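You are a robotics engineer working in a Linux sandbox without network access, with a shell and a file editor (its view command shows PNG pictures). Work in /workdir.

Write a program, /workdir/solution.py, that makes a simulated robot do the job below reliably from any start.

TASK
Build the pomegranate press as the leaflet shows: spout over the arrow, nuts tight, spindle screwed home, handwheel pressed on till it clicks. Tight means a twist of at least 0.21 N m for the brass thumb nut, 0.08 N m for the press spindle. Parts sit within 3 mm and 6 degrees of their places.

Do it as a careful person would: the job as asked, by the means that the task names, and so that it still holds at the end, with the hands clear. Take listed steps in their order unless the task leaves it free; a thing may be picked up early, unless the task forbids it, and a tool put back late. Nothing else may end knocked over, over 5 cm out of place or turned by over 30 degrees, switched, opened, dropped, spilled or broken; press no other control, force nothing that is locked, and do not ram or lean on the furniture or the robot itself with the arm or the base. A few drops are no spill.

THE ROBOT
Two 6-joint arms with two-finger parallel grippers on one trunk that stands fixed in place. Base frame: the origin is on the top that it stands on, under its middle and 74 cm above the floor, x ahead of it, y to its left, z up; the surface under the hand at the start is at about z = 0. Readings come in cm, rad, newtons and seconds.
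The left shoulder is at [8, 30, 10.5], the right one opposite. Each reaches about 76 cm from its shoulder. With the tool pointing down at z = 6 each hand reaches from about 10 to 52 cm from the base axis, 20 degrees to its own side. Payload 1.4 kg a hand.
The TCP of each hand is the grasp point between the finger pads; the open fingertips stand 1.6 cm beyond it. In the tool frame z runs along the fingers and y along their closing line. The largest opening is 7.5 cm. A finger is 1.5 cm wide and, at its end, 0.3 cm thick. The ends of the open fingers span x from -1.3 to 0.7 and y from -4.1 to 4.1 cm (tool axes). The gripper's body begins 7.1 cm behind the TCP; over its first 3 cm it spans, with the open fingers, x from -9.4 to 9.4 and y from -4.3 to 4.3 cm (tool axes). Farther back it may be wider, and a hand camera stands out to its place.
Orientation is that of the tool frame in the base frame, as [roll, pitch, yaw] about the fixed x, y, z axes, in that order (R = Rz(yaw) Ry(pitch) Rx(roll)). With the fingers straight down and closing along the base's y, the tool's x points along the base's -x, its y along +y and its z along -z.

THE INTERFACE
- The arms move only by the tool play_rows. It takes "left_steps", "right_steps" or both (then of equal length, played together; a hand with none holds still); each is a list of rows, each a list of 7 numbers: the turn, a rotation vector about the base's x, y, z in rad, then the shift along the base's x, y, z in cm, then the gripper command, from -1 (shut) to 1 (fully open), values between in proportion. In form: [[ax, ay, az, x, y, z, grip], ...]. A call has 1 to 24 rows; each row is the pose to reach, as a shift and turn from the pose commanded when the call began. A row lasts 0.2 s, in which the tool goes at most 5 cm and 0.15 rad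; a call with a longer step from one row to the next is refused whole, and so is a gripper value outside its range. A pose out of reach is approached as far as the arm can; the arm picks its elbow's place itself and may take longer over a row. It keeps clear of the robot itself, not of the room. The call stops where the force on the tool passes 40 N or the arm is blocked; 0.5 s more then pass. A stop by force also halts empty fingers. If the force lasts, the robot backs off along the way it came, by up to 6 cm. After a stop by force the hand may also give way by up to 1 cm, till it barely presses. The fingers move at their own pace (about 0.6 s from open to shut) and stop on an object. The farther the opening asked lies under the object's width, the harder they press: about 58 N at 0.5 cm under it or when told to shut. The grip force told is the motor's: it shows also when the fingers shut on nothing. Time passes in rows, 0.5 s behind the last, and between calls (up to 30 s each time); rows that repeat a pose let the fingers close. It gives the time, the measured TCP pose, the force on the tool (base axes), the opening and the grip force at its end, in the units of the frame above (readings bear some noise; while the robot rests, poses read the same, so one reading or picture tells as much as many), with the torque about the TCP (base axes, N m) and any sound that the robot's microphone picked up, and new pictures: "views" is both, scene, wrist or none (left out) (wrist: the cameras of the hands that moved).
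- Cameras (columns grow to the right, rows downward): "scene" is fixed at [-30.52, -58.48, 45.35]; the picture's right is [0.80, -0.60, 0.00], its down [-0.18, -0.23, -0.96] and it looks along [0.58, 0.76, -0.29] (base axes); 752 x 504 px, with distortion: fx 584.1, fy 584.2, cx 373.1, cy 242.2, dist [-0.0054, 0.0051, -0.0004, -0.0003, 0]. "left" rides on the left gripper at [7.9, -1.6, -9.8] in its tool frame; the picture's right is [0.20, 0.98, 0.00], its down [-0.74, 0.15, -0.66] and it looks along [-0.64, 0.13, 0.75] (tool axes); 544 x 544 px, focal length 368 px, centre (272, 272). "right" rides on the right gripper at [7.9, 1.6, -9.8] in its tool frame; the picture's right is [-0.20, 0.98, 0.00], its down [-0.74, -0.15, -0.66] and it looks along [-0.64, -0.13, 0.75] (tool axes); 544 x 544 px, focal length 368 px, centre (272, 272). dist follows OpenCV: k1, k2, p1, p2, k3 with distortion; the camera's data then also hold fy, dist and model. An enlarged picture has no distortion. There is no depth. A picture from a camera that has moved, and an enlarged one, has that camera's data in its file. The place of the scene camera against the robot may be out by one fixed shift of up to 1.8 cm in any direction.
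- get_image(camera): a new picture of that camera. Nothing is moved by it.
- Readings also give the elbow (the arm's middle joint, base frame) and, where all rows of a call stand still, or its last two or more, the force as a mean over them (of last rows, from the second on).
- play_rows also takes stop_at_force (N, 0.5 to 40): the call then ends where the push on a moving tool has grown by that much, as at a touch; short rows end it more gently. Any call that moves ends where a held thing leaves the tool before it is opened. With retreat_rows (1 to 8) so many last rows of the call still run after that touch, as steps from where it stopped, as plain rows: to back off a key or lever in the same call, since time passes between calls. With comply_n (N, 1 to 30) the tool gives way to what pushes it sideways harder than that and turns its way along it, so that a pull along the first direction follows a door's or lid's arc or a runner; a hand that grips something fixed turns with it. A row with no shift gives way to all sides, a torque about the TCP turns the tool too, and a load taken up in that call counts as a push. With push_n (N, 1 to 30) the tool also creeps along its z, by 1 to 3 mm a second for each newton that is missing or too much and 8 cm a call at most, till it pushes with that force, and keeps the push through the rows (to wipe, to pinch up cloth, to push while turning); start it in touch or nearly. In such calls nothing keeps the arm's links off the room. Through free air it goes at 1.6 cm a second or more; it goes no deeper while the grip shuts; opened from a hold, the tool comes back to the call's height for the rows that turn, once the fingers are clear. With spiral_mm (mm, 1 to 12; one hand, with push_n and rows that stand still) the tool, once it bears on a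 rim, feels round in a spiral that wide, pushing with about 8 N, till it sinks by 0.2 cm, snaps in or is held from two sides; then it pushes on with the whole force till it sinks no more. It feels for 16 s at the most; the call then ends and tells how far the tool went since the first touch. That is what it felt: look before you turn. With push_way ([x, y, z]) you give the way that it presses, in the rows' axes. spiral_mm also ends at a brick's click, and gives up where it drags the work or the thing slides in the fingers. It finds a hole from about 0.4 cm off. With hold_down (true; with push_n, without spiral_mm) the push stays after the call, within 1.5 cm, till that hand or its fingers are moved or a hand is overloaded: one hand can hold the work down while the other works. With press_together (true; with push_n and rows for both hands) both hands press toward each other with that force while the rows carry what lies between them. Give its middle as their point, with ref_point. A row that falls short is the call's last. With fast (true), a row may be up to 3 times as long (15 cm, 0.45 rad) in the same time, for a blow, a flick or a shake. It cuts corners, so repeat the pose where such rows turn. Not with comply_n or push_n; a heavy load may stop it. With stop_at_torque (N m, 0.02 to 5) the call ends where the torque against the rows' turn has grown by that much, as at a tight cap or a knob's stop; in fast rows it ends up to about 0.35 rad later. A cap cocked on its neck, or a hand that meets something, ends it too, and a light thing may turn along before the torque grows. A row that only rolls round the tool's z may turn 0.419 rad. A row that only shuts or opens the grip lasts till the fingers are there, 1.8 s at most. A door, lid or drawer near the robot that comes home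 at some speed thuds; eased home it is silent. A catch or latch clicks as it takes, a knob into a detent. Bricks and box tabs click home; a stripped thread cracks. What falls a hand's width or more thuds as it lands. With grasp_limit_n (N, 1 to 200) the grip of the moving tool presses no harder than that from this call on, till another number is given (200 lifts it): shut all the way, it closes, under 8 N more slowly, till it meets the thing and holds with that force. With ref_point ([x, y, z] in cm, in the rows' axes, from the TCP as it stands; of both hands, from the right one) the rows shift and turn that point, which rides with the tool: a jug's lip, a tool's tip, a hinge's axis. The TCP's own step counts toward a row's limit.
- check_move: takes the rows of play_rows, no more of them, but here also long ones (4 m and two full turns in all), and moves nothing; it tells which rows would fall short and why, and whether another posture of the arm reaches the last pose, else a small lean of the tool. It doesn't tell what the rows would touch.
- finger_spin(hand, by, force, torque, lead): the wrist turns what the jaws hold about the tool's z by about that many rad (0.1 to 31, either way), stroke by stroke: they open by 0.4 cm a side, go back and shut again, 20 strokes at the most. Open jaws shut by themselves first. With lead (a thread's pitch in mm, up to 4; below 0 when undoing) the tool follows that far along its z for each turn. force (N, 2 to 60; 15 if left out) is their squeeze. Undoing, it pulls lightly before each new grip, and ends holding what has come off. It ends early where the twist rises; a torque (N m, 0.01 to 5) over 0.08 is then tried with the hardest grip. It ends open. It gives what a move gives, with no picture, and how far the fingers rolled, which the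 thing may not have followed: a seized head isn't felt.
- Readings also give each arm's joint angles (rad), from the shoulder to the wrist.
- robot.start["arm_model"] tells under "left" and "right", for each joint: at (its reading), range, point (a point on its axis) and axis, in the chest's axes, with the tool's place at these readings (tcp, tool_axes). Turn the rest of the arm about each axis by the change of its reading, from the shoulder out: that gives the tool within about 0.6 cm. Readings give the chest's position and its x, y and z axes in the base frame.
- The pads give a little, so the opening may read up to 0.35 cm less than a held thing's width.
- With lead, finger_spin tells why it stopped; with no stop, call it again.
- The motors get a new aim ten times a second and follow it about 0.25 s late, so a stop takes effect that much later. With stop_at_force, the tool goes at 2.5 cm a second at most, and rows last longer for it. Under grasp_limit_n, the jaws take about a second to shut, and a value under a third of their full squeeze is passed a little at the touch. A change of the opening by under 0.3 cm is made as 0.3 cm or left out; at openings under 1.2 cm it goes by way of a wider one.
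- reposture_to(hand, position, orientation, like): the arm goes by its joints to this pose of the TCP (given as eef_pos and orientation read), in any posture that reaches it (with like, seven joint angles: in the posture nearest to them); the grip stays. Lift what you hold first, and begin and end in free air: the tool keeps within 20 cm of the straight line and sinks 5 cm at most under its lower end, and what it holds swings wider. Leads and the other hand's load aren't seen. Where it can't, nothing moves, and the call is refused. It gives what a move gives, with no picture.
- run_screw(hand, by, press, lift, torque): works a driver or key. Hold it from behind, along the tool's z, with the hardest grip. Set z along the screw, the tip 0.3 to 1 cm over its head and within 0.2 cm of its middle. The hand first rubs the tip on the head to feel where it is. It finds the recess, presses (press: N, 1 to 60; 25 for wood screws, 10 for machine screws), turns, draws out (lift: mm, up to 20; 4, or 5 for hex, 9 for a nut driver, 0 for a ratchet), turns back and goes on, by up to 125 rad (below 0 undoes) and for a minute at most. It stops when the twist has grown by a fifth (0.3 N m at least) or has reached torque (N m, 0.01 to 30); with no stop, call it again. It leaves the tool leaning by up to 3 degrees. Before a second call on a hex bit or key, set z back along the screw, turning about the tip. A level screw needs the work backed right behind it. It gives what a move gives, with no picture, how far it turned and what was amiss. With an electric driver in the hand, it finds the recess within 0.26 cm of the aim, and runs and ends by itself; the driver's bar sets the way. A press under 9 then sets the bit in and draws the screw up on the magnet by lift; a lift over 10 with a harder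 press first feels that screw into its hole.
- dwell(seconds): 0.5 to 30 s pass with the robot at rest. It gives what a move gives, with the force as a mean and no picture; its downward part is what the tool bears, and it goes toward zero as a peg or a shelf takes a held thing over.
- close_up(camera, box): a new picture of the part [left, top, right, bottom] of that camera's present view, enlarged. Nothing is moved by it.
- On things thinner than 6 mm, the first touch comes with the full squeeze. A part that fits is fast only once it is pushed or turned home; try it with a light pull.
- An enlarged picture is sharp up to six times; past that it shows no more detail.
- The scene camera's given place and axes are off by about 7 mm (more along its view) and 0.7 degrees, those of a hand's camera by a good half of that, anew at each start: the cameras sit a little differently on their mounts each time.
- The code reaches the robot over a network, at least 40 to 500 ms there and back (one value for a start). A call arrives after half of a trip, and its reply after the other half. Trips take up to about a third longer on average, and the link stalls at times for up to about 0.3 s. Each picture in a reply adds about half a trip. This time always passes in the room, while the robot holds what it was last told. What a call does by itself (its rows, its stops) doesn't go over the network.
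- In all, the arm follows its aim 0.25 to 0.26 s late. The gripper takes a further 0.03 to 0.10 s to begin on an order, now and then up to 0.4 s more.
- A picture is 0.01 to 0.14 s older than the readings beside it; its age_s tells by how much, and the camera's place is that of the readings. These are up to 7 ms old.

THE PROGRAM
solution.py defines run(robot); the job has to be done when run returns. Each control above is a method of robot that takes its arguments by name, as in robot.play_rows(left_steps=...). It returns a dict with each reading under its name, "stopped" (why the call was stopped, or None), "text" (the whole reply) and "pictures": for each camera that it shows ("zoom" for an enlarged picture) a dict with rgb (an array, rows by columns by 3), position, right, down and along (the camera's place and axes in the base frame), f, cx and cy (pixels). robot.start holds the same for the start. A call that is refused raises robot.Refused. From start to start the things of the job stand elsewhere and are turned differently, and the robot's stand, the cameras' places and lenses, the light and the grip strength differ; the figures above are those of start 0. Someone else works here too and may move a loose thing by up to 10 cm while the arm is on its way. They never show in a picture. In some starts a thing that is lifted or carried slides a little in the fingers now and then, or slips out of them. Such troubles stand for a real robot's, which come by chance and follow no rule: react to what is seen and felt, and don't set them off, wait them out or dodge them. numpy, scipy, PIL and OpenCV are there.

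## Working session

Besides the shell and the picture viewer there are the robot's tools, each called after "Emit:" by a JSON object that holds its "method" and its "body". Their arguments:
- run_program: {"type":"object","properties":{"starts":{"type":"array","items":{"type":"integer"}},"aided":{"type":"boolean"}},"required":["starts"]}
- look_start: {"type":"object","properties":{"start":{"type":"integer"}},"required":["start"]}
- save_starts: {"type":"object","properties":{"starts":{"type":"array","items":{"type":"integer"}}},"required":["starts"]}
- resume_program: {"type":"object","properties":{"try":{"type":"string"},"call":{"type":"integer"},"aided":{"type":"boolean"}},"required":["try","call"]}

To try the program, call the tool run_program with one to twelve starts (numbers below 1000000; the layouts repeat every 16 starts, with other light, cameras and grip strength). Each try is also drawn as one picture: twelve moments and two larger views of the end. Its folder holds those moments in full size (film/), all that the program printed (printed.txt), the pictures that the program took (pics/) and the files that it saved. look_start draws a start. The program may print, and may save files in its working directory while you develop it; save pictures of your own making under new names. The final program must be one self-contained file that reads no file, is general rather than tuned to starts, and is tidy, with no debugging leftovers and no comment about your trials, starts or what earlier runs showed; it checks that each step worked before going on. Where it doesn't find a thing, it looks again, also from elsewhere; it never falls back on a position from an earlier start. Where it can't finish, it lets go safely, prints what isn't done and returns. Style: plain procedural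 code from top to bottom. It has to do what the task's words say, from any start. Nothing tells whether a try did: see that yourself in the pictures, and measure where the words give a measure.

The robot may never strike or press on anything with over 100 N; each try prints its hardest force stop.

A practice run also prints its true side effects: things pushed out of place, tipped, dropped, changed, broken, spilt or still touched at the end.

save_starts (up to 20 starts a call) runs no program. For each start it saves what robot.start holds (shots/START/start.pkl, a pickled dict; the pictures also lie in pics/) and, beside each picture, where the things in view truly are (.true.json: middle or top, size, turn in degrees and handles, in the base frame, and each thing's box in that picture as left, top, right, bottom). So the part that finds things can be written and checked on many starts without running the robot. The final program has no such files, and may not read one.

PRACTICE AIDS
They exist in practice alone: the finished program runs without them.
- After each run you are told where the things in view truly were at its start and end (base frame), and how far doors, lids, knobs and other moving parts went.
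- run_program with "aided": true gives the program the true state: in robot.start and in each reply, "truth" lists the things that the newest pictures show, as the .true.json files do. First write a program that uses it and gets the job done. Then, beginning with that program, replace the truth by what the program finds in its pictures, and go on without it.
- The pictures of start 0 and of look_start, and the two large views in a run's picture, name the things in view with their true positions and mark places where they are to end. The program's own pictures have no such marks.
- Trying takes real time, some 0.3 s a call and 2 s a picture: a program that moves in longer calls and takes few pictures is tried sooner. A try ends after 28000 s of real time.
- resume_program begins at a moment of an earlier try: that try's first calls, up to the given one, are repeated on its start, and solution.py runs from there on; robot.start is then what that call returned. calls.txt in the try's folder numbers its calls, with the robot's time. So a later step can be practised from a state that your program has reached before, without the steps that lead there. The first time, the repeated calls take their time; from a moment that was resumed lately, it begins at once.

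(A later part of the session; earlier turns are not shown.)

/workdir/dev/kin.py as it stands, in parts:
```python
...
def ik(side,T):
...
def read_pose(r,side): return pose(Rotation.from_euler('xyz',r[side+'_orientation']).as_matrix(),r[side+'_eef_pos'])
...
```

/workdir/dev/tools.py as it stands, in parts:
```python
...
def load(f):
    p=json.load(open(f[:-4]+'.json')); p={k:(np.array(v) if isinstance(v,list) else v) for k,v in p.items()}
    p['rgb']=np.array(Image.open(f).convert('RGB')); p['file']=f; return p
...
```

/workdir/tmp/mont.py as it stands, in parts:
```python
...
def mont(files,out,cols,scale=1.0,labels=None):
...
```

View /workdir/start0/pics/000_scene.png

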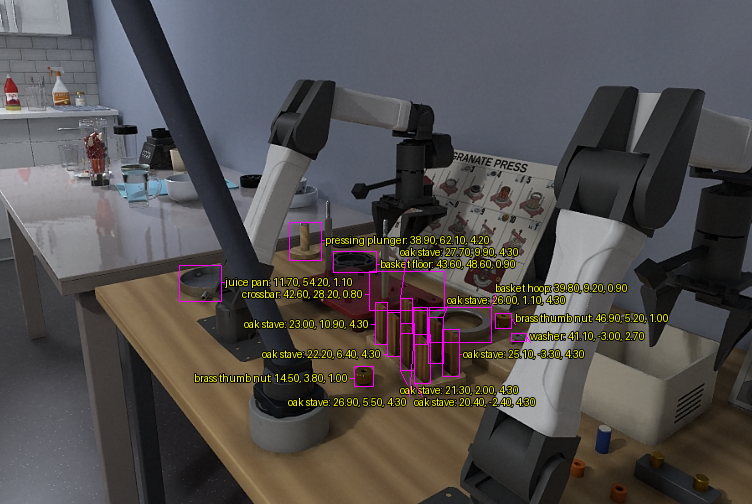

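```bash
cd /workdir; cat runs/007_start10/printed.txt | cut -c1-900 | head -60; cat > tmp/a7.py <<'E'
import pickle,numpy as np,sys
exec(open('dev/kin.py').read())
np.set_printoptions(precision=2,suppress=True,linewidth=200)
L=pickle.load(open(sys.argv[1]+'/log.pkl','rb'))
for e in L:
    if e['tag'] is None: continue
    r=e['r']; qc=ik('left',e['cmd']['left']); q=ik('left',read_pose(r,'left'))
    print(e['tag'][:5].ljust(5),e['name'][:4],'%.1f'%r['t'],np.degrees(qc)[[0,1,5]],np.degrees(q-qc),np.array(r['left_eef_pos'])-e['cmd']['left'][:3,3],r['left_force'],r['left_ft_torque'])
E
python tmp/a7.py runs/007_start10
```

```text
t: 7.7
left_eef_pos: [33.16, 35.97, 14.15]
left_orientation: [3.133, 0.262, -3.138]
left_force: [4.4, 1.0, 2.9]
left_ft_torque: [0.06, 0.11, 0.07]
left_gripper_width: 7.49
left_grip_force: 0.1
left_joint angles: [-0.211, -0.051, 0.0, 1.798, 1.138, 1.525, -0.201]
left_elbow: [6.7, 30.1, 36.91]
right_eef_pos: [39.71, -29.48, 11.93]
right_orientation: [3.133, -0.03, 3.14]
right_force: [0.0, -0.2, 0.6]
right_ft_torque: [0.03, 0.0, -0.03]
right_gripper_width: 7.5
right_grip_force: 0.1
right_joint angles: [0.01, 0.457, 0.0, 1.288, 1.426, 1.562, 0.012]
right_elbow: [19.69, -29.91, 34.21]
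chest position: [0.01, 0.0, 10.49]
chest axes: [[1.0, 0.0, 0.0], [0.0, 1.0, 0.0], [0.0, 0.0, 1.0]]
t: 112.7
left_eef_pos: [30.27, 43.08, 1.47]
left_orientation: [-3.14, 0.185, -2.799]
left_force: [2.3, 0.4, 0.4]
left_ft_torque: [0.01, 0.04, 0.0]
left_gripper_width: 0.0
left_grip_force: 41.3
left_joint angles: [-0.487, 0.103, 0.0, 2.154, 0.703, 1.543, -0.143]
left_elbow: [10.09, 32.21, 36.79]
right_eef_pos: [39.69, -29.51, 11.91]
right_orientation: [3.133, -0.03, 3.138]
right_force: [0.0, 0.9, 0.8]
right_ft_torque: [0.01, 0.0, 0.02]
right_gripper_width: 7.5
right_grip_force: 0.1
right_joint angles: [0.009, 0.457, 0.0, 1.29, 1.424, 1.562, 0.012]
right_elbow: [19.69, -29.91, 34.21]
left joints allow a turn about the tool's z of: [1.92, -2.269]
chest position: [0.01, 0.0, 10.49]
chest axes: [[1.0, 0.0, 0.0], [0.0, 1.0, 0.0], [0.0, 0.0, 1.0]]
stopped in row 12 (left hand): the force on the tool changed by as much as was asked; the commanded pose now lies on the row's line, as far along as the tool got
t: 120.3
left_eef_pos: [30.33, 43.22, 1.42]
left_orientation: [-3.14, 0.187, -2.796]
left_force: [-0.3, -0.2, 9.1]
left_mean force: [-0.11, -0.45, 6.17]
left_ft_torque: [0.0, 0.07, 0.0]
left_gripper_width: 0.0
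left_grip_force: 41.0
left_joint angles: [-0.492, 0.106, 0.0, 2.15, 0.7, 1.543, -0.143]
left_elbow: [10.2, 32.3, 36.81]
right_eef_pos: [39.68, -29.51, 11.91]
right_orientation: [3.133, -0.03, 3.138]
right_force: [1.0, -0.3, 0.9]
right_mean force: [0.6, -0.13, 0.25]
right_ft_torque: [0.02, -0.02, -0.01]
right_gripper_width: 7.5
right_grip_force: 0.2
right_joint angles: [0.009, 0.457, 0.0, 1.29, 1.424, 1.562, 0.012]
right_elbow: [19.69, -29.91, 34.21]
left joints allow a turn about the tool's z of: [1.92, -2.269]
repos repo 7.7 [ 0.52 25.33  0.61] [-12.66 -28.23  26.43 -14.48  -2.08 -12.14] [-6.32  6.47  2.85] [4.4, 1.0, 2.9] [0.06, 0.11, 0.07]
steps play 8.7 [-12.35  -2.94 -11.94] [ 0.14  0.17 -0.45 -0.01  0.54  0.42] [0.17 0.1  0.14] [1.7, -0.6, 2.1] [0.03, 0.0, 0.08]
steps play 9.8 [-12.15  -2.74 -11.74] [-0.02 -0.06 -0.53 -0.11  0.24  0.14] [0.23 0.12 0.28] [0.5, 0.4, -0.2] [-0.01, -0.02, 0.04]
steps play 10.8 [-11.95  -2.54 -11.54] [-0.09 -0.21 -0.3  -0.32  0.08 -0.07] [0.23 0.12 0.24] [-2.5, -1.2, -0.4] [0.01, -0.05, 0.04]
steps play 12.0 [-11.75  -2.34 -11.34] [-0.05 -0.34 -0.31 -0.47  0.05 -0.12] [0.3  0.11 0.3 ] [-0.8, 0.6, 1.1] [0.02, -0.07, -0.02]
steps play 13.0 [-11.55  -2.14 -11.14] [-0.3  -0.16 -0.53 -0.21 -0.16 -0.34] [0.27 0.18 0.31] [0.2, 0.4, 1.4] [0.03, -0.01, 0.0]
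steps play 14.1 [-11.35  -1.94 -10.94] [-0.42 -0.41 -0.49 -0.32 -0.31 -0.59] [0.29 0.21 0.4 ] [2.2, 1.1, 3.1] [-0.03, -0.04, -0.03]
steps play 15.2 [-11.15  -1.74 -10.74] [-0.32 -0.51 -0.3  -0.35 -0.26 -0.3 ] [0.23 0.14 0.36] [-2.0, 1.4, -0.6] [0.01, -0.08, -0.07]
steps play 16.2 [-10.95  -1.54 -10.54] [-0.16 -0.34 -0.32 -0.42 -0.08 -0.46] [0.28 0.14 0.29] [-0.9, 1.4, 1.8] [-0.03, -0.07, -0.05]
steps play 17.2 [-10.75  -1.34 -10.34] [-0.32 -0.46 -0.22 -0.38 -0.47 -0.47] [0.23 0.09 0.29] [-2.8, 0.0, -0.9] [-0.01, -0.06, 0.02]
steps play 18.3 [-10.55  -1.14 -10.14] [-0.36 -0.52 -0.3  -0.55 -0.6  -0.58] [0.34 0.1  0.35] [1.8, 1.0, 2.7] [-0.04, -0.02, 0.0]
steps play 19.6 [-10.75  -1.34 -10.34] [-0.15 -0.09 -0.05 -0.02 -0.27 -0.33] [0.03 0.02 0.06] [3.4, 2.6, 1.4] [-0.06, 0.05, -0.14]
steps play 20.6 [-10.95  -1.54 -10.54] [-0.    0.15  0.11  0.2  -0.2  -0.18] [-0.12 -0.07 -0.11] [-1.6, 0.9, -2.2] [-0.04, -0.01, 0.02]
steps play 21.7 [-11.15  -1.74 -10.74] [ 0.03  0.16  0.4   0.25  0.07 -0.02] [-0.27 -0.05 -0.24] [2.1, 0.4, 0.4] [-0.01, 0.04, -0.04]
steps play 22.7 [-11.35  -1.94 -10.94] [0.11 0.35 0.52 0.29 0.09 0.12] [-0.32 -0.1  -0.38] [0.1, -0.6, -2.6] [0.0, 0.03, -0.01]
steps play 23.8 [-11.55  -2.14 -11.14] [0.24 0.6  0.51 0.23 0.33 0.33] [-0.28 -0.1  -0.49] [0.5, -0.9, -2.8] [-0.04, 0.02, 0.0]
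steps play 24.8 [-11.75  -2.34 -11.34] [0.15 0.37 0.56 0.24 0.3  0.44] [-0.31 -0.08 -0.42] [1.8, -0.4, -1.1] [0.02, 0.05, 0.02]
steps play 25.9 [-11.95  -2.54 -11.54] [0.07 0.51 0.42 0.34 0.38 0.27] [-0.3  -0.01 -0.42] [2.5, -0.3, -0.3] [0.05, 0.05, 0.02]
steps play 26.9 [-12.15  -2.74 -11.74] [0.2  0.61 0.47 0.43 0.32 0.47] [-0.34 -0.11 -0.49] [4.1, -1.0, 0.7] [0.01, 0.07, 0.03]
steps play 28.0 [-12.35  -2.94 -11.94] [0.25 0.41 0.73 0.44 0.49 0.22] [-0.46 -0.09 -0.53] [-1.1, -2.6, -2.7] [0.04, 0.0, 0.1]
steps play 29.0 [-12.55  -3.14 -12.14] [0.15 0.44 0.74 0.38 0.35 0.37] [-0.43 -0.09 -0.55] [0.0, -1.8, -1.8] [0.01, 0.01, 0.06]
steps play 30.1 [-12.75  -3.34 -12.34] [0.09 0.48 0.76 0.27 0.3  0.14] [-0.39 -0.06 -0.58] [-3.0, -1.9, -4.4] [0.06, 0.0, 0.05]
steps play 31.1 [-12.95  -3.54 -12.54] [0.07 0.49 0.75 0.22 0.24 0.38] [-0.36 -0.07 -0.59] [-3.6, -1.0, -4.8] [0.0, 0.0, 0.02]
steps play 32.2 [-13.15  -3.74 -12.74] [0.2  0.69 0.42 0.41 0.46 0.26] [-0.29 -0.05 -0.53] [0.9, -0.5, -0.3] [0.02, 0.06, 0.03]
steps play 33.2 [-13.35  -3.94 -12.94] [0.26 0.45 0.63 0.27 0.47 0.43] [-0.32 -0.1  -0.52] [0.6, -1.2, -0.9] [0.02, 0.09, 0.02]
steps play 34.3 [-13.55  -4.14 -13.14] [0.2  0.46 0.72 0.26 0.31 0.24] [-0.34 -0.11 -0.58] [0.8, -0.6, -2.1] [0.04, 0.06, 0.07]
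steps play 35.3 [-13.75  -4.34 -13.34] [0.03 0.47 0.71 0.39 0.23 0.29] [-0.4  -0.07 -0.59] [0.1, -1.3, -2.3] [0.01, 0.06, 0.04]
steps play 36.4 [-13.95  -4.54 -13.54] [0.16 0.52 0.63 0.55 0.2  0.34] [-0.41 -0.15 -0.59] [1.6, -1.5, -3.2] [0.01, 0.01, 0.05]
steps play 37.4 [-14.15  -4.74 -13.74] [0.15 0.4  0.77 0.28 0.22 0.13] [-0.36 -0.11 -0.6 ] [0.7, -0.2, -1.5] [-0.02, 0.09, 0.04]
steps play 38.5 [-14.35  -4.94 -13.94] [-0.19  0.4   0.8   0.39  0.16  0.3 ] [-0.45  0.01 -0.62] [-0.6, -1.0, -1.6] [0.02, 0.08, 0.1]
steps play 39.5 [-14.55  -5.14 -14.14] [0.04 0.53 0.43 0.57 0.4  0.25] [-0.36 -0.01 -0.51] [2.2, -1.9, -0.3] [-0.02, 0.08, 0.08]
steps play 40.6 [-14.35  -4.94 -13.94] [0.   0.29 0.22 0.24 0.17 0.11] [-0.17 -0.   -0.27] [1.3, 0.2, -0.8] [-0.02, 0.04, -0.02]
steps play 41.6 [-14.15  -4.74 -13.74] [-0.2   0.17 -0.06  0.11 -0.04 -0.16] [-0.03  0.1  -0.06] [-2.2, 0.1, -2.3] [0.03, -0.03, -0.01]
steps play 42.9 [-13.95  -4.54 -13.54] [-0.27  0.15 -0.3   0.11 -0.2  -0.37] [0.06 0.12 0.07] [2.7, 1.6, 2.5] [0.01, 0.11, 0.06]
steps play 43.9 [-13.75  -4.34 -13.34] [-0.39 -0.01 -0.51 -0.   -0.41 -0.51] [0.17 0.16 0.26] [0.6, 0.9, 1.2] [-0.02, 0.02, -0.03]
steps play 45.0 [-13.55  -4.14 -13.14] [-0.42 -0.22 -0.49 -0.13 -0.3  -0.4 ] [0.19 0.2  0.35] [1.1, 0.9, 2.8] [-0.01, -0.02, 0.0]
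steps play 46.0 [-13.35  -3.94 -12.94] [-0.38 -0.3  -0.55 -0.09 -0.34 -0.52] [0.2  0.18 0.42] [0.6, 0.9, 1.4] [-0.02, -0.01, -0.03]
steps play 47.1 [-13.15  -3.74 -12.74] [-0.35 -0.46 -0.62 -0.25 -0.22 -0.3 ] [0.28 0.2  0.53] [0.2, 1.0, 2.0] [0.0, -0.07, -0.07]
steps play 48.1 [-12.95  -3.54 -12.54] [-0.31 -0.37 -0.66 -0.14 -0.4  -0.49] [0.27 0.14 0.49] [-0.3, 0.9, 1.1] [0.02, -0.04, -0.04]
steps play 49.2 [-12.75  -3.34 -12.34] [-0.2  -0.44 -0.52 -0.2  -0.14 -0.28] [0.24 0.13 0.46] [1.9, 1.6, 3.5] [-0.05, -0.01, -0.09]
steps play 50.3 [-12.55  -3.14 -12.14] [-0.36 -0.35 -0.63 -0.05 -0.44 -0.38] [0.23 0.13 0.46] [-1.8, 0.6, 0.3] [0.01, -0.05, -0.07]
dwell dwel 52.1 [-12.55  -3.14 -12.14] [-0.33 -0.27 -0.69  0.05 -0.44 -0.47] [0.22 0.12 0.45] [-0.2, 0.0, 0.3] [-0.02, -0.03, -0.07]
dwell dwel 53.9 [-12.55  -3.14 -12.14] [-0.33 -0.28 -0.66  0.03 -0.44 -0.47] [0.22 0.12 0.44] [0.2, -0.4, 0.2] [0.0, -0.06, -0.04]
dwell dwel 55.8 [-12.55  -3.14 -12.14] [-0.34 -0.3  -0.62  0.01 -0.44 -0.47] [0.21 0.12 0.43] [-1.1, -0.2, 1.1] [-0.04, -0.04, -0.03]
big   play 56.8 [-9.55 -2.24 -9.14] [-0.41 -0.84  0.22 -0.46 -0.26 -0.83] [0.03 0.19 0.28] [-0.6, 1.6, 1.1] [-0.05, 0.0, -0.13]
big   dwel 58.2 [-9.55 -2.24 -9.14] [-0.4  -0.86  0.26 -0.46 -0.37 -0.82] [0.02 0.15 0.27] [-0.3, 2.2, 0.2] [-0.08, -0.05, -0.03]
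big   play 59.2 [-15.55  -4.04 -15.14] [ 0.23  0.56 -0.57  0.31  0.7   0.32] [0.1 0.1 0. ] [4.5, 0.6, 3.4] [0.05, 0.1, 0.11]
big   dwel 60.6 [-15.55  -4.04 -15.14] [ 0.2   0.55 -0.54  0.29  0.69  0.3 ] [ 0.09  0.11 -0.01] [3.9, -0.4, 1.8] [0.02, 0.05, 0.08]
big   play 61.6 [-9.55 -2.24 -9.14] [-0.55 -0.62  0.73 -0.55 -0.24 -1.  ] [-0.13  0.25 -0.05] [-2.0, 1.7, -0.6] [-0.07, -0.02, -0.08]
big   dwel 63.0 [-9.55 -2.24 -9.14] [-0.56 -0.62  0.73 -0.6  -0.29 -0.95] [-0.11  0.24 -0.05] [-2.9, 0.1, -2.5] [-0.05, -0.02, -0.08]
big   play 64.0 [-12.55  -3.14 -12.14] [ 0.02  0.2  -0.13  0.36  0.39  0.3 ] [-0.11  0.06 -0.04] [0.0, -1.1, -0.7] [0.0, 0.03, 0.12]
big   dwel 65.4 [-12.55  -3.14 -12.14] [-0.    0.21 -0.14  0.36  0.39  0.28] [-0.11  0.07 -0.04] [1.2, -1.0, 0.5] [0.03, 0.02, 0.04]
big   play 66.4 [-15.55  -4.04 -15.14] [ 0.31  0.74 -0.76  0.55  0.46  0.5 ] [ 0.11 -0.02  0.  ] [4.9, 1.0, 3.5] [-0.01, 0.07, 0.09]
big   dwel 67.8 [-15.55  -4.04 -15.14] [ 0.2   0.64 -0.68  0.46  0.44  0.52] [0.1  0.02 0.01] [2.5, 0.1, 1.7] [-0.03, 0.04, 0.06]
big   play 68.9 [-12.55  -3.14 -12.14] [-0.28 -0.16  0.12 -0.36 -0.09 -0.33] [0.07 0.15 0.03] [-1.6, 0.6, 0.1] [-0.07, -0.07, -0.01]
big   dwel 70.2 [-12.55  -3.14 -12.14] [-0.27 -0.16  0.09 -0.32 -0.15 -0.32] [0.07 0.13 0.04] [-2.3, 0.6, -1.3] [-0.06, -0.03, -0.05]
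big   play 71.3 [-4.55 -0.74 -4.14] [-0.35  0.25  0.1  -0.27 -0.47 -0.38] [ 0.08  0.06 -0.16] [-5.2, 0.7, -3.2] [-0.03, -0.03, -0.1]
big   dwel 72.6 [-4.55 -0.74 -4.14] [-0.31  0.27  0.08 -0.26 -0.46 -0.34] [ 0.09  0.04 -0.16] [-3.7, 0.8, -2.3] [-0.03, -0.02, -0.04]
big   play 73.7 [-12.55  -3.14 -12.14] [ 0.18  1.35 -1.35  0.56  0.34  0.45] [0.37 0.06 0.01] [1.8, -1.0, 1.4] [0.05, 0.05, 0.14]
big   dwel 75.0 [-12.55  -3.14 -12.14] [ 0.2   1.31 -1.31  0.54  0.47  0.53] [0.36 0.08 0.01] [3.3, 0.1, 2.1] [-0.01, 0.03, 0.06]
big   play 76.3 [-20.55  -5.54 -20.14] [ 0.05  1.09 -1.23  0.73  0.26  0.17] [0.22 0.12 0.06] [3.3, 0.3, 2.2] [0.0, 0.07, 0.11]
big   dwel 77.6 [-20.55  -5.54 -20.14] [ 0.07  1.17 -1.29  0.82  0.3   0.18] [0.21 0.12 0.05] [2.6, 0.3, 1.6] [-0.02, 0.03, 0.06]
big   play 79.0 [-12.55  -3.14 -12.14] [-0.49  0.07  0.27 -0.25 -0.43 -0.68] [-0.02  0.16 -0.15] [-0.3, 1.8, -0.9] [-0.05, 0.0, -0.11]
big   dwel 80.3 [-12.55  -3.14 -12.14] [-0.39  0.03  0.31 -0.3  -0.24 -0.58] [-0.02  0.16 -0.15] [-2.1, 0.9, -1.9] [-0.05, -0.04, -0.1]
go    play 81.8 [-28.02   0.6   -7.9 ] [ 0.04 -0.13  0.33 -0.34 -0.44 -0.54] [ 0.06 -0.09 -0.09] [-1.4, -2.0, -3.1] [0.01, -0.05, -0.02]
go    play 84.2 [-28.02   3.63  -7.9 ] [ 0.12 -0.58 -0.49  0.49 -0.18 -0.35] [ 0.16 -0.01  0.46] [0.7, -0.1, 1.6] [-0.02, 0.05, -0.02]
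press play 85.7 [-28.02   3.63  -7.9 ] [ 0.14 -0.5  -0.55  0.58 -0.16 -0.33] [ 0.15 -0.02  0.45] [-1.0, -0.1, 1.5] [-0.05, 0.02, -0.04]
press play 87.2 [-28.02   3.86  -7.9 ] [ 0.11 -0.66 -0.24  0.32 -0.18 -0.36] [ 0.11 -0.03  0.39] [0.0, 0.5, 1.2] [-0.04, 0.02, -0.06]
press play 88.6 [-28.02   4.1   -7.9 ] [ 0.04 -0.62 -0.52  0.68 -0.18 -0.43] [0.1  0.01 0.49] [0.4, 0.0, 2.3] [-0.06, 0.03, -0.04]
press play 90.1 [-28.02   4.35  -7.9 ] [-0.04 -0.5  -0.46  0.5  -0.2  -0.51] [0.11 0.06 0.41] [3.1, 1.5, 0.7] [-0.04, 0.0, -0.03]
press play 91.5 [-28.02   4.61  -7.9 ] [ 0.04 -0.7  -0.24  0.48 -0.18 -0.42] [ 0.05 -0.02  0.41] [0.1, 0.5, 1.9] [-0.02, 0.05, 0.01]
press play 93.0 [-28.02   4.87  -7.9 ] [ 0.06 -0.72 -0.33  0.47 -0.19 -0.41] [0.11 0.   0.45] [-0.4, 1.0, 0.9] [-0.06, 0.07, -0.02]
press play 94.5 [-28.02   5.14  -7.9 ] [ 0.23 -0.55 -0.54  0.61 -0.1  -0.35] [ 0.18 -0.03  0.46] [0.0, -0.2, 1.3] [-0.03, -0.02, -0.06]
press play 95.9 [-28.02   5.42  -7.9 ] [ 0.16 -0.48 -0.44  0.44 -0.09 -0.31] [0.17 0.   0.39] [0.6, 0.0, 1.5] [-0.03, 0.05, -0.03]
press play 97.3 [-28.02   5.71  -7.9 ] [ 0.2  -0.41 -0.74  0.68 -0.08 -0.27] [0.25 0.02 0.48] [-0.1, 0.3, 2.0] [-0.05, 0.03, -0.01]
press play 98.8 [-28.02   6.01  -7.9 ] [ 0.16 -0.36 -0.76  0.64 -0.09 -0.31] [0.26 0.05 0.46] [0.3, 0.4, 1.2] [-0.06, 0.0, -0.03]
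press play 100.3 [-28.02   6.32  -7.9 ] [ 0.13 -0.48 -0.65  0.65 -0.1  -0.34] [0.21 0.04 0.47] [-0.5, -0.3, 2.4] [-0.04, 0.02, -0.03]
press play 101.8 [-28.02   6.63  -7.9 ] [ 0.23 -0.76 -1.04  1.33 -0.08 -0.24] [0.24 0.   0.75] [0.6, 0.5, 5.9] [-0.07, 0.03, -0.09]
press play 103.2 [-28.02   6.96  -7.9 ] [ 0.14 -1.08 -1.43  2.03 -0.1  -0.33] [0.22 0.04 1.04] [1.5, 0.9, 8.7] [-0.08, 0.05, -0.03]
press play 104.7 [-28.02   7.29  -7.9 ] [ 0.16 -1.39 -1.82  2.73 -0.09 -0.31] [0.23 0.03 1.33] [2.0, 0.8, 10.6] [-0.05, 0.06, -0.08]
press play 106.1 [-28.02   7.63  -7.9 ] [ 0.16 -1.72 -2.19  3.44 -0.09 -0.31] [0.23 0.03 1.62] [1.3, 1.6, 14.1] [-0.07, 0.05, -0.08]
press play 107.6 [-28.02   7.98  -7.9 ] [ 0.16 -2.32 -2.27  3.84 -0.2  -0.3 ] [0.24 0.   1.91] [-0.5, -0.3, 14.4] [-0.09, 0.04, -0.07]
press play 109.4 [-28.02   3.63  -7.9 ] [ 0.17  0.99  0.37 -0.33 -0.1  -0.22] [-0.12 -0.17 -0.59] [0.4, -0.4, -2.2] [-0.03, -0.07, -0.01]
stop  play 112.7 [-28.02   7.4   -7.9 ] [ 0.03 -1.51 -2.05  2.98 -0.24 -0.32] [0.27 0.08 1.47] [2.3, 0.4, 0.4] [0.01, 0.04, 0.0]
after play 114.2 [-28.02   7.4   -7.9 ] [-0.03 -1.53 -2.04  3.   -0.23 -0.27] [0.25 0.1  1.48] [0.0, -0.3, 0.4] [0.08, -0.04, -0.02]
after play 115.7 [-28.02   7.4   -7.9 ] [-0.14 -3.7  -5.54  9.9  -0.27 -0.24] [-0.26 -0.13  3.87] [-0.2, -1.0, -2.3] [0.03, -0.02, -0.01]
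push  play 117.1 [-28.02   7.4   -7.9 ] [-0.07 -2.61 -3.22  5.08 -0.19 -0.25] [0.23 0.12 2.43] [0.4, 0.2, 2.0] [0.0, 0.03, -0.03]
push  play 120.3 [-28.02   7.4   -7.9 ] [-0.18 -1.31 -2.14  2.77 -0.26 -0.36] [0.33 0.22 1.42] [-0.3, -0.2, 9.1] [0.0, 0.07, 0.0]
after play 121.8 [-28.02   7.4   -7.9 ] [-0.17 -1.33 -2.15  2.79 -0.24 -0.28] [0.33 0.21 1.43] [-0.2, -0.4, 8.3] [0.03, 0.08, -0.03]
after play 123.3 [-28.02   7.4   -7.9 ] [ 0.1  -1.64 -5.01  7.87 -0.23 -0.13] [ 0.05 -0.09  2.73] [0.3, -0.1, -3.4] [0.01, 0.0, -0.07]
```

```bash
cd /workdir; ls runs/003_start9/pics/*.png runs/004_start10/pics/*.png runs/005_start1/pics/*.png runs/006_start10/pics/*.png | awk -F/ '{a[$2]=a[$2]" "$4} END{for(k in a)print k":"a[k]}' | sed 's/\.png//g'; cat tmp/mont.py; cat dev/tools.py; python - <<'E'
import pickle,numpy as np
d=pickle.load(open('tmp/f2.pkl','rb')); print(type(d), len(d))
for x in d:
    if isinstance(x,dict) and 'base_a' in x: print({k:round(float(v),3) for k,v in x.items()})
L=pickle.load(open('runs/006_start10/log.pkl','rb'))
seen=set()
for e in L:
    if e['name'] in('get_image','close_up') and e['name'] not in seen:
        seen.add(e['name']); print(e['name'],e['kw'],e['r'])
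E
```

```text
003_start9: 000_left 000_right 000_scene 001_zoom 002_zoom 003_zoom 004_zoom 005_zoom 006_zoom 007_zoom 008_zoom 009_zoom 010_zoom
005_start1: 000_left 000_right 000_scene 001_left 001_scene 002_left 004_left 005_left 007_left 008_left 009_left 011_left 012_left 013_left 015_left 016_left 017_left 019_left 020_left 021_left 023_left 024_left 026_left 027_left 029_left 030_left 031_left 033_left 034_left 036_left 037_left 039_left 040_left
006_start10: 000_left 000_right 000_scene 002_left 003_zoom 005_left 006_zoom 007_left 009_zoom 012_left 013_zoom 014_left 015_zoom 017_left 018_zoom 019_left 021_zoom 022_left 024_zoom 025_left 027_zoom 028_left 030_zoom 031_left 032_zoom
004_start10: 000_left 000_right 000_scene 002_left 002_scene 003_zoom 004_zoom 005_zoom 006_zoom 007_zoom 008_zoom 009_zoom 010_zoom 011_zoom
import sys
from PIL import Image, ImageDraw
def mont(files,out,cols,scale=1.0,labels=None):
    ims=[Image.open(f).convert('RGB') if isinstance(f,str) else Image.fromarray(f) for f in files]
    ims=[im.resize((int(im.width*scale),int(im.height*scale)),Image.LANCZOS) for im in ims]
    w=max(i.width for i in ims);h=max(i.height for i in ims)
    rows=(len(ims)+cols-1)//cols
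    M=Image.new('RGB',(w*cols,h*rows))
    for k,im in enumerate(ims):
        d=ImageDraw.Draw(im); d.text((4,4),labels[k] if labels else (files[k][-40:] if isinstance(files[k],str) else str(k)),fill=(255,255,0))
        M.paste(im,(k%cols*w,k//cols*h))
    M.save(out)
if __name__=='__main__':
    mont(sys.argv[4:],sys.argv[1],int(sys.argv[2]),float(sys.argv[3]))
import sys,json,glob,pickle,cv2,numpy as np
sys.path.insert(0,'/workdir/dev'); sys.path.insert(0,'/workdir/tmp')
from kin import *
from mont import mont
from PIL import Image
np.set_printoptions(precision=2,suppress=True,linewidth=200)
def load(f):
    p=json.load(open(f[:-4]+'.json')); p={k:(np.array(v) if isinstance(v,list) else v) for k,v in p.items()}
    p['rgb']=np.array(Image.open(f).convert('RGB')); p['file']=f; return p
def proj(p,C,X):
    d=(np.atleast_2d(X)-C[:3,3])@C[:3,:3]; return np.c_[p['cx']+p['f']*d[:,0]/d[:,2],p['cy']+p['f']*d[:,1]/d[:,2]]
def back(p,C,uv,z):
    d=C[:3,:3]@[(uv[0]-p['cx'])/p['f'],(uv[1]-p['cy'])/p['f'],1]; return C[:3,3]+d*(z-C[2,3])/d[2]
def circ(c,r,z,n=60):
    a=np.arange(n)*2*np.pi/n; return np.c_[c[0]+r*np.cos(a),c[1]+r*np.sin(a),np.full(n,z)]
def dots(im,uv,col=(0,255,0),r=1,s=1):
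    for u,v in uv:
        if abs(u)<1e4 and abs(v)<1e4: cv2.circle(im,(int(round(((u+.5)*s-.5)*16)),int(round(((v+.5)*s-.5)*16))),int(r*16),col,-1,cv2.LINE_AA,4)
<class 'tuple'> 4
{'base_a': 10.93, 'base_b': 7.43, 'base_r': 1.994, 'base_z0': 2.752, 'base_z1': 3.954, 'base_p': 9.197, 'base_pr': 0.755, 'base_sh': 15.9, 'base_top': 19.471, 'base_tr': 0.406, 'base_cone': 5.2, 'base_lug': 7.6, 'floor_r': 5.675, 'floor_h': 1.635, 'floor_in': 3.342, 'floor_sr': 4.4, 'floor_sa': 1.463, 'floor_sb': 0.411, 'hoop_r': 5.581, 'hoop_h': 1.733, 'hoop_in': 4.069, 'bar_a': 10.881, 'bar_b': 1.705, 'bar_r': 1.582, 'bar_h': 1.467, 'bar_p': 9.2, 'bar_hr': 0.414, 'bar_mr': 0.582, 'pan_r': 7.002, 'pan_h': 2.081, 'pan_in': 6.703, 'pan_sz': 0.88, 'pan_sr': 0.512, 'pan_sl': 9.399, 'plunger_r': 3.864, 'plunger_h': 1.178, 'plunger_sr': 1.102, 'plunger_top': 8.133, 'stave_a': 1.433, 'stave_b': 0.386, 'stave_h': 7.5, 'nut_r': 1.355, 'nut_h': 1.916, 'nut_in': 0.335, 'washer_r': 1.178, 'washer_in': 0.386, 'washer_h': 0.24}
close_up {'camera': 'scene', 'box': [223, 0, 448, 187]} {'stopped': None, 'text': '2.69 times; it has an f, cx and cy of its own', '2.69 times; it has an f, cx and cy of its own': '', 'truth': [{'name': 'juice pan', 'centre': [24.1, 29.4, 1.1], 'size': [14.0, 16.4, 2.2], 'yaw': -4.0, 'tilt': 0, 'foot_top_z': [0.0, 2.2]}, {'name': 'basket floor', 'centre': [43.0, 28.2, 0.9], 'size': [11.4, 11.4, 1.8], 'yaw': -101.0, 'tilt': 0, 'foot_top_z': [0.0, 1.8]}, {'name': 'oak stave', 'centre': [21.7, -8.8, 4.3], 'size': [2.9, 0.8, 7.5], 'yaw': -89.0, 'tilt': 0, 'foot_top_z': [0.5, 8.0]}, {'name': 'oak stave', 'centre': [21.8, -13.3, 4.3], 'size': [2.9, 0.8, 7.5], 'yaw': -89.0, 'tilt': 0, 'foot_top_z': [0.5, 8.0]}, {'name': 'oak stave', 'centre': [21.8, -17.8, 4.3], 'size': [2.9, 0.8, 7.5], 'yaw':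 -89.0, 'tilt': 0, 'foot_top_z': [0.5, 8.0]}, {'name': 'oak stave', 'centre': [21.9, -22.3, 4.3], 'size': [2.9, 0.8, 7.5], 'yaw': -89.0, 'tilt': 0, 'foot_top_z': [0.5, 8.0]}, {'name': 'oak stave', 'centre': [26.5, -8.8, 4.3], 'size': [2.9, 0.8, 7.5], 'yaw': -89.0, 'tilt': 0, 'foot_top_z': [0.5, 8.0]}, {'name': 'oak stave', 'centre': [26.6, -13.3, 4.3], 'size': [2.9, 0.8, 7.5], 'yaw': -89.0, 'tilt': 0, 'foot_top_z': [0.5, 8.0]}, {'name': 'oak stave', 'centre': [26.6, -17.8, 4.3], 'size': [2.9, 0.8, 7.5], 'yaw': -89.0, 'tilt': 0, 'foot_top_z': [0.5, 8.0]}, {'name': 'oak stave', 'centre': [26.7, -22.3, 4.3], 'size': [2.9, 0.8, 7.5], 'yaw': -89.0, 'tilt': 0, 'foot_top_z': [0.5, 8.0]}, {'name': 'basket hoop', 'centre': [43.8, -12.3, 0.9], 'size': [11.1, 11.1, 1.8], 'yaw': 175.0, 'tilt': 0, 'foot_top_z': [0.0, 1.8]}, {'name': 'pressing plunger', 'centre': [41.8, 46.0, 4.2], 'size': [7.7, 7.7, 8.3], 'yaw': -131.0, 'tilt': 0, 'foot_top_z': [0.0, 8.3]}, {'name': 'crossbar', 'centre': [44.0, 8.8, 0.8], 'size': [21.8, 3.4, 1.6], 'yaw': -76.0, 'tilt': 0, 'foot_top_z': [0.0, 1.6]}, {'name': 'washer', 'centre': [44.3, -25.4, 2.7], 'size': [2.4, 2.4, 0.3], 'yaw': -72.0, 'tilt': 0, 'foot_top_z': [2.5, 2.8]}, {'name': 'washer', 'centre': [45.6, -29.2, 2.7], 'size': [2.4, 2.4, 0.3], 'yaw': -72.0, 'tilt': 0, 'foot_top_z': [2.5, 2.8]}, {'name': 'brass thumb nut', 'centre': [12.9, -14.4, 1.0], 'size': [2.8, 2.8, 2.0], 'yaw': -107.0, 'tilt': 0, 'foot_top_z': [0.0, 2.0]}], 'pictures': {'zoom': {'position': array([-21.8 , -41.78,  70.14]), 'right': array([ 0.7038, -0.7104,  0.    ]), 'down': array([-0.4744, -0.4701, -0.7443]), 'along': array([ 0.5287,  0.5238, -0.6679]), 'f': 1693.3, 'cx': 477.0, 'cy': 651.8, 'age_s': 0.019}}}
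```

```bash
cd /workdir; python tmp/mont.py tmp/a.png 5 0.4 runs/003_start9/pics/0{01,02,03,04,05,06,07,08,09,10}_zoom.png; cat runs/003_start9/pics/002_zoom.json; python - <<'E'
import json
for f in ['runs/006_start10/pics/003_zoom.json','runs/006_start10/pics/002_left.json','runs/004_start10/pics/003_zoom.json']:
    print(json.load(open(f)))
E
```

```text
{"position": [-3.98, -34.03, 93.54], "right": [0.8487, -0.5288, 0.0], "down": [-0.4641, -0.7449, -0.4792], "along": [0.2534, 0.4067, -0.8777], "f": 3447.3, "cx": -613.3, "cy": 1353.4, "age_s": 0.032}{'position': [-21.8, -41.78, 70.14], 'right': [0.7038, -0.7104, 0.0], 'down': [-0.4744, -0.4701, -0.7443], 'along': [0.5287, 0.5238, -0.6679], 'f': 1693.3, 'cx': 477.0, 'cy': 651.8, 'age_s': 0.019}
{'position': [22.07, 18.55, 28.25], 'right': [0.3394, 0.9351, -0.1017], 'down': [0.3541, -0.0269, 0.9348], 'along': [0.8714, -0.3533, -0.3403], 'f': 368.1, 'cx': 272.0, 'cy': 272.0, 'age_s': 0.021}
{'position': [-21.8, -41.78, 70.14], 'right': [0.7038, -0.7104, 0.0], 'down': [-0.4744, -0.4701, -0.7443], 'along': [0.5287, 0.5238, -0.6679], 'f': 2708.1, 'cx': 837.0, 'cy': 349.2, 'age_s': 0.041}
```

View /workdir/tmp/a.png

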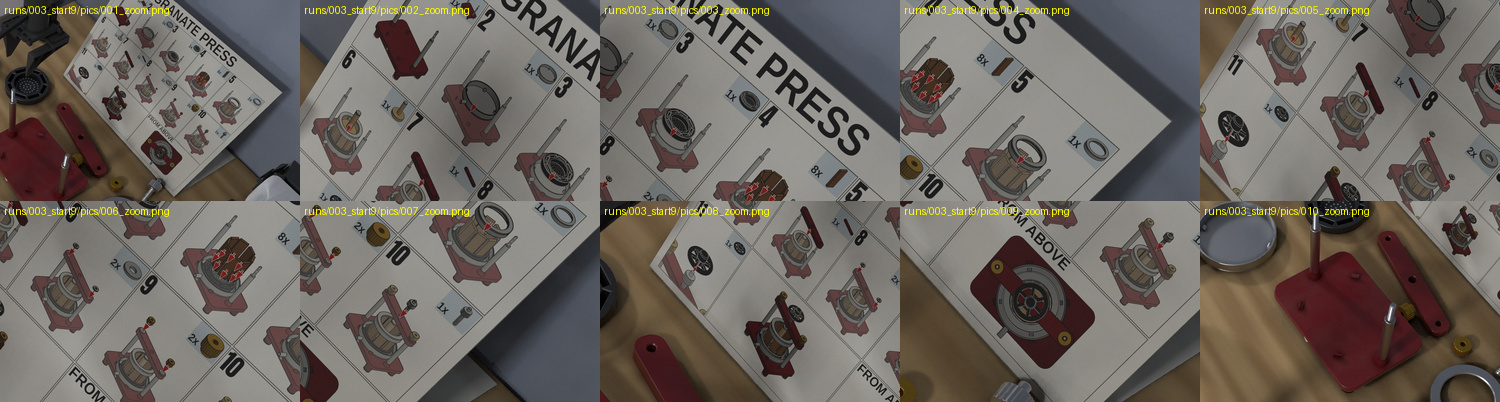

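```bash
cd /workdir; python - <<'E'
from PIL import Image
import sys; sys.path.insert(0,'tmp')
from mont import mont
import numpy as np
d='runs/003_start9/pics/'
def c(f,b,ang=35): 
    im=Image.open(d+f).convert('RGB'); cx,cy,r=b
    im=im.rotate(ang,Image.BICUBIC,center=(cx,cy)).crop((cx-r,cy-r,cx+r,cy+r)).resize((460,460),Image.LANCZOS)
    return (255*(np.array(im)/170.).clip(0,1)**0.75).astype(np.uint8)
mont([c('002_zoom.png',(440,270,130)),c('003_zoom.png',(185,320,125)),c('006_zoom.png',(550,130,130)),c('004_zoom.png',(290,410,120)),c('009_zoom.png',(335,255,170)),c('008_zoom.png',(255,150,150))],'tmp/a.png',3,labels=list('abcdef'))
E
```

```text
(no output)
```

View /workdir/tmp/a.png

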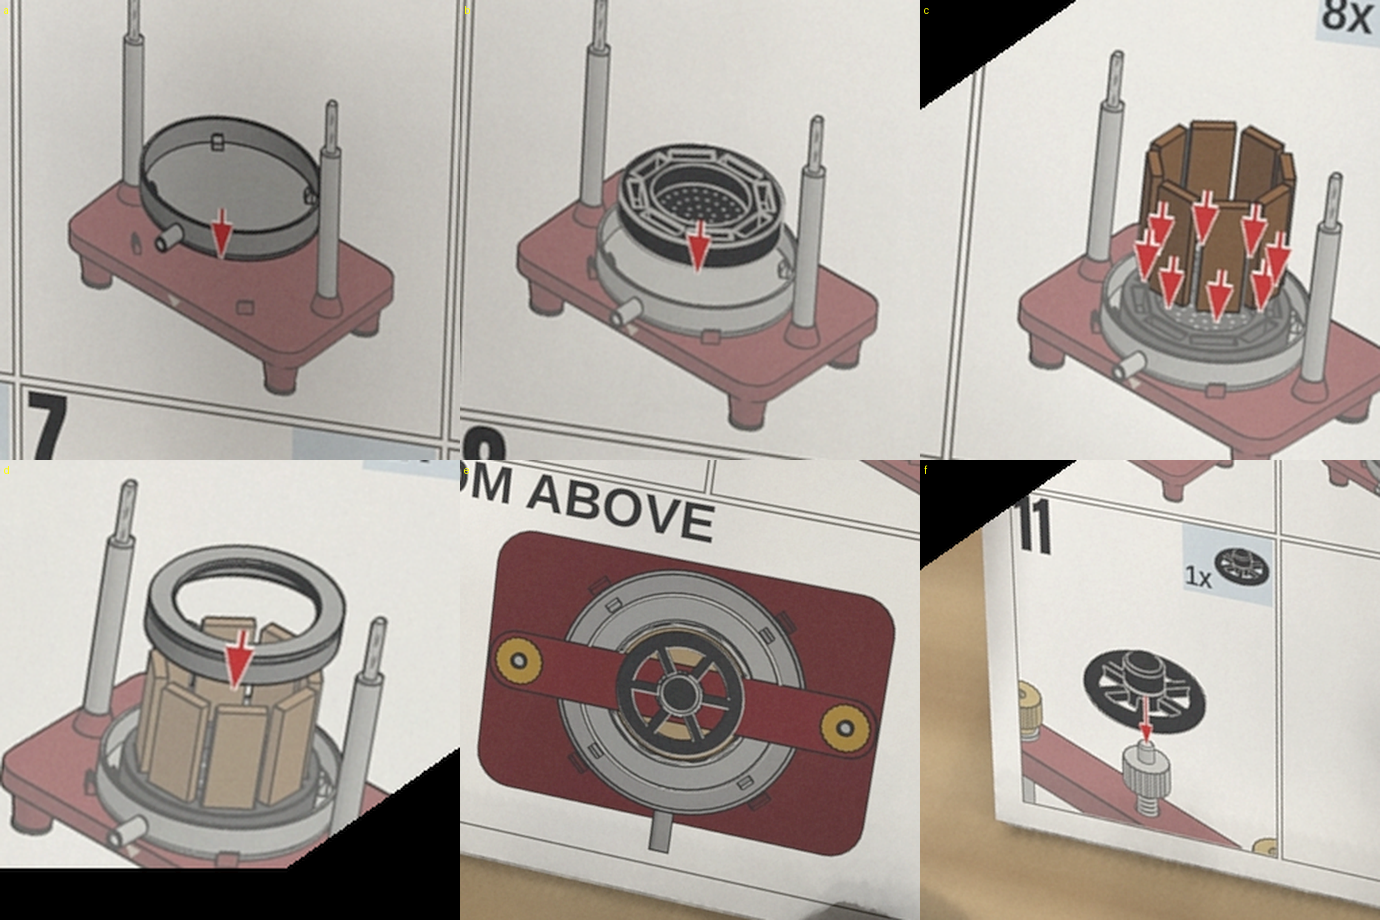

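```bash
cd /workdir; ls runs/007_start3/pics/*.png; python tmp/mont.py tmp/a.png 3 1 runs/007_start3/pics/00[1-9]_left.png  runs/007_start20/pics/00[1-9]_right.png; cat dev/dimfit.py | head -70
```

```text
runs/007_start3/pics/000_left.png
runs/007_start3/pics/000_right.png
runs/007_start3/pics/000_scene.png
runs/007_start3/pics/001_left.png
runs/007_start3/pics/001_right.png
runs/007_start3/pics/002_left.png
runs/007_start3/pics/002_right.png
runs/007_start3/pics/003_left.png
runs/007_start3/pics/003_right.png
exec(open('/workdir/dev/tools.py').read()); exec(open('/workdir/dev/geo.py').read())
exec(open('/workdir/dev/dims.py').read())
def gripmask(side):
    m=np.full((544,544),255,np.uint8)
    P=np.array([[0,335],[160,180],[190,200],[140,460],[275,420],[345,425],[345,225],[390,222],[544,410],[544,544],[0,544]])
    if side=='right': P[:,0]=544-P[:,0]
    cv2.fillPoly(m,[P],0); return cv2.erode(m,np.ones((9,9),np.uint8))
def usable(p,C,X):
    uv=project(p,C,X); h,w=p['rgb'].shape[:2]; ok=(uv>3).all(1)&(uv<[w-4,h-4]).all(1)
    if p.get('side'):
        f=project(dict(f=368.1,cx=272,cy=272),C,X).clip(0,543).astype(int); ok&=gripmask(p['side'])[f[:,1],f[:,0]]>0
    return ok
def objpose(o): return pose(rz(o['v'][2])@rx(o.get('tilt',0)),(o['v'][0],o['v'][1],o['z']))
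def fit(views,objs,D,free,reaches,show=None,camprior=(0.05,2.0)):
    # views: dict(p, cam index, scene id); cams: list of poses
    for reach in reaches:
        M=models(D); Md=[models({**D,k:D[k]+1e-4}) for k in free]
        nC,nO=len(CAMS),len(objs); N=6*nC+3*nO+len(free); H=np.zeros((N,N));b=np.zeros(N); tot=[]
        for v in views:
            p=v['p'];C=CAMS[v['cam']];eye=C[:3,3]; mine=[(j,o) for j,o in enumerate(objs) if o['scene']==v['scene']]; v['dbg']=[]
            for j,o in mine:
                T=objpose(o); dist=np.linalg.norm(T[:3,3]-eye); step=max(0.1037,5.13*dist/p['f'])
                E=model_edges(M[o['kind']],T,eye,step); ok=(E[:,9]>=0)&usable(p,C,E[:,:3])
                if ok.sum()<5: continue
                for _,o2 in mine:
                    ok[ok]=~behind(M[o2['kind']],objpose(o2),eye,E[ok,:3],-0.03 if o2 is o else 0.15)
                if ok.sum()<5: continue
                X=E[ok,:3]; uv=project(p,C,X); d=project(p,C,X+0.01*E[ok,3:6])-uv; n=d[:,::-1]*[1,-1]; n/=np.linalg.norm(n,axis=1)[:,None]
                rr=reach*max(1,(p['f']/500))**0.5
                e,g=nearest_edge(p,uv,n,rr)
                G=np.stack([((project(p,C,X+0.001*a)-uv)*n).sum(1)/0.001 for a in np.eye(3)],1)
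                J=np.zeros((len(X),N)); J[:,6*v['cam']:6*v['cam']+6]=-np.c_[np.cross(X-eye,G),G]
                J[:,6*nC+3*j:6*nC+3*j+3]=np.c_[G[:,:2],np.cross(X-T[:3,3],G)[:,2]]
                for k,name in enumerate(free):
                    if name.split('_')[0]==o['kind']:
                        E2=model_edges(Md[k][o['kind']],T,eye,step)
                        if len(E2)==len(E): J[:,6*nC+3*nO+k]=((E2[ok,:3]-X)*G).sum(1)/1e-4
                sg=0.4*max(1,(p['f']/500))**0.5
                w=np.clip(g/0.06,0,1)**2*np.where(E[ok,9]==1,0.25,1)/(1+(e/(0.25*rr))**2)**2/sg**2
                H+=J.T@(J*w[:,None]);b+=J.T@(w*e); tot.append(e[g>0.05]); v['dbg'].append((uv,uv+n*e[:,None],w*sg**2))
        for c in range(nC):
            for k in range(6): H[6*c+k,6*c+k]+=1/camprior[k//3]**2
        for j,o in enumerate(objs):
            for k in range(3):
                i=6*nC+3*j+k; w=1/o['sig'][k]**2; H[i,i]+=w+(1/0.3**2 if k==2 else 0.2); b[i]+=w*(o['v0'][k]-o['v'][k])
        for k in range(len(free)): H[-len(free)+k,-len(free)+k]+=1/0.1**2
        x=np.linalg.solve(H,b)
        for c in range(nC): CAMS[c]=pose(rotmat(x[6*c:6*c+3])@CAMS[c][:3,:3],CAMS[c][:3,3]+x[6*c+3:6*c+6])
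        for j,o in enumerate(objs): o['v']=o['v']+x[6*nC+3*j:6*nC+3*j+3]
        for k,name in enumerate(free): D[name]+=x[6*nC+3*nO+k]
        print('reach',reach,'n',sum(map(len,tot)),'med',np.median(np.abs(np.concatenate(tot))).round(3),flush=True)
    if free: print({k:round(float(D[k]),3) for k in free})
def draw(v,s=1.5):
    im=cv2.resize(v['p']['rgb'],None,fx=s,fy=s,interpolation=cv2.INTER_CUBIC)
    for uv,e,w in v['dbg']:
        dots(im,uv[w>0.1],(0,255,0),0.8,s); dots(im,uv[w<=0.1],(0,160,255),0.8,s)
    return im
def snap(v,objs,D,sig=(0.03,1.0)):
    M=models(D);p=v['p'];rng=np.random.default_rng(0)
    for it in range(2):
        C=CAMS[v['cam']];eye=C[:3,3]; mine=[o for o in objs if o['scene']==v['scene']]
        E=np.vstack([model_edges(M[o['kind']],objpose(o),eye,max(0.15,10*np.linalg.norm(objpose(o)[:3,3]-eye)/p['f'])) for o in mine]); E=E[(E[:,9]>=0)&usable(p,C,E[:,:3])]
        for o in mine: E=E[~behind(M[o['kind']],objpose(o),eye,E[:,:3])]
        X=E[:,:3]; uv=project(p,C,X); d=project(p,C,X+0.01*E[:,3:6])-uv; n=d[:,::-1]*[1,-1]
        sg=np.repeat(sig,3)/(1+2*it)
        J=np.stack([(project(p,pose(rotmat(a[:3])@C[:3,:3],eye+a[3:]),X)-uv)*100 for a in np.diag(sg)*0.01],2)
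        x,s=search(p,uv,n,np.where(E[:,9]==1,0.4,1.0),J,rng); x=x*sg
        CAMS[v['cam']]=pose(rotmat(x[:3])@C[:3,:3],eye+x[3:])
    for k in (0,2,4,8): p.pop(k,None)
    return s
```

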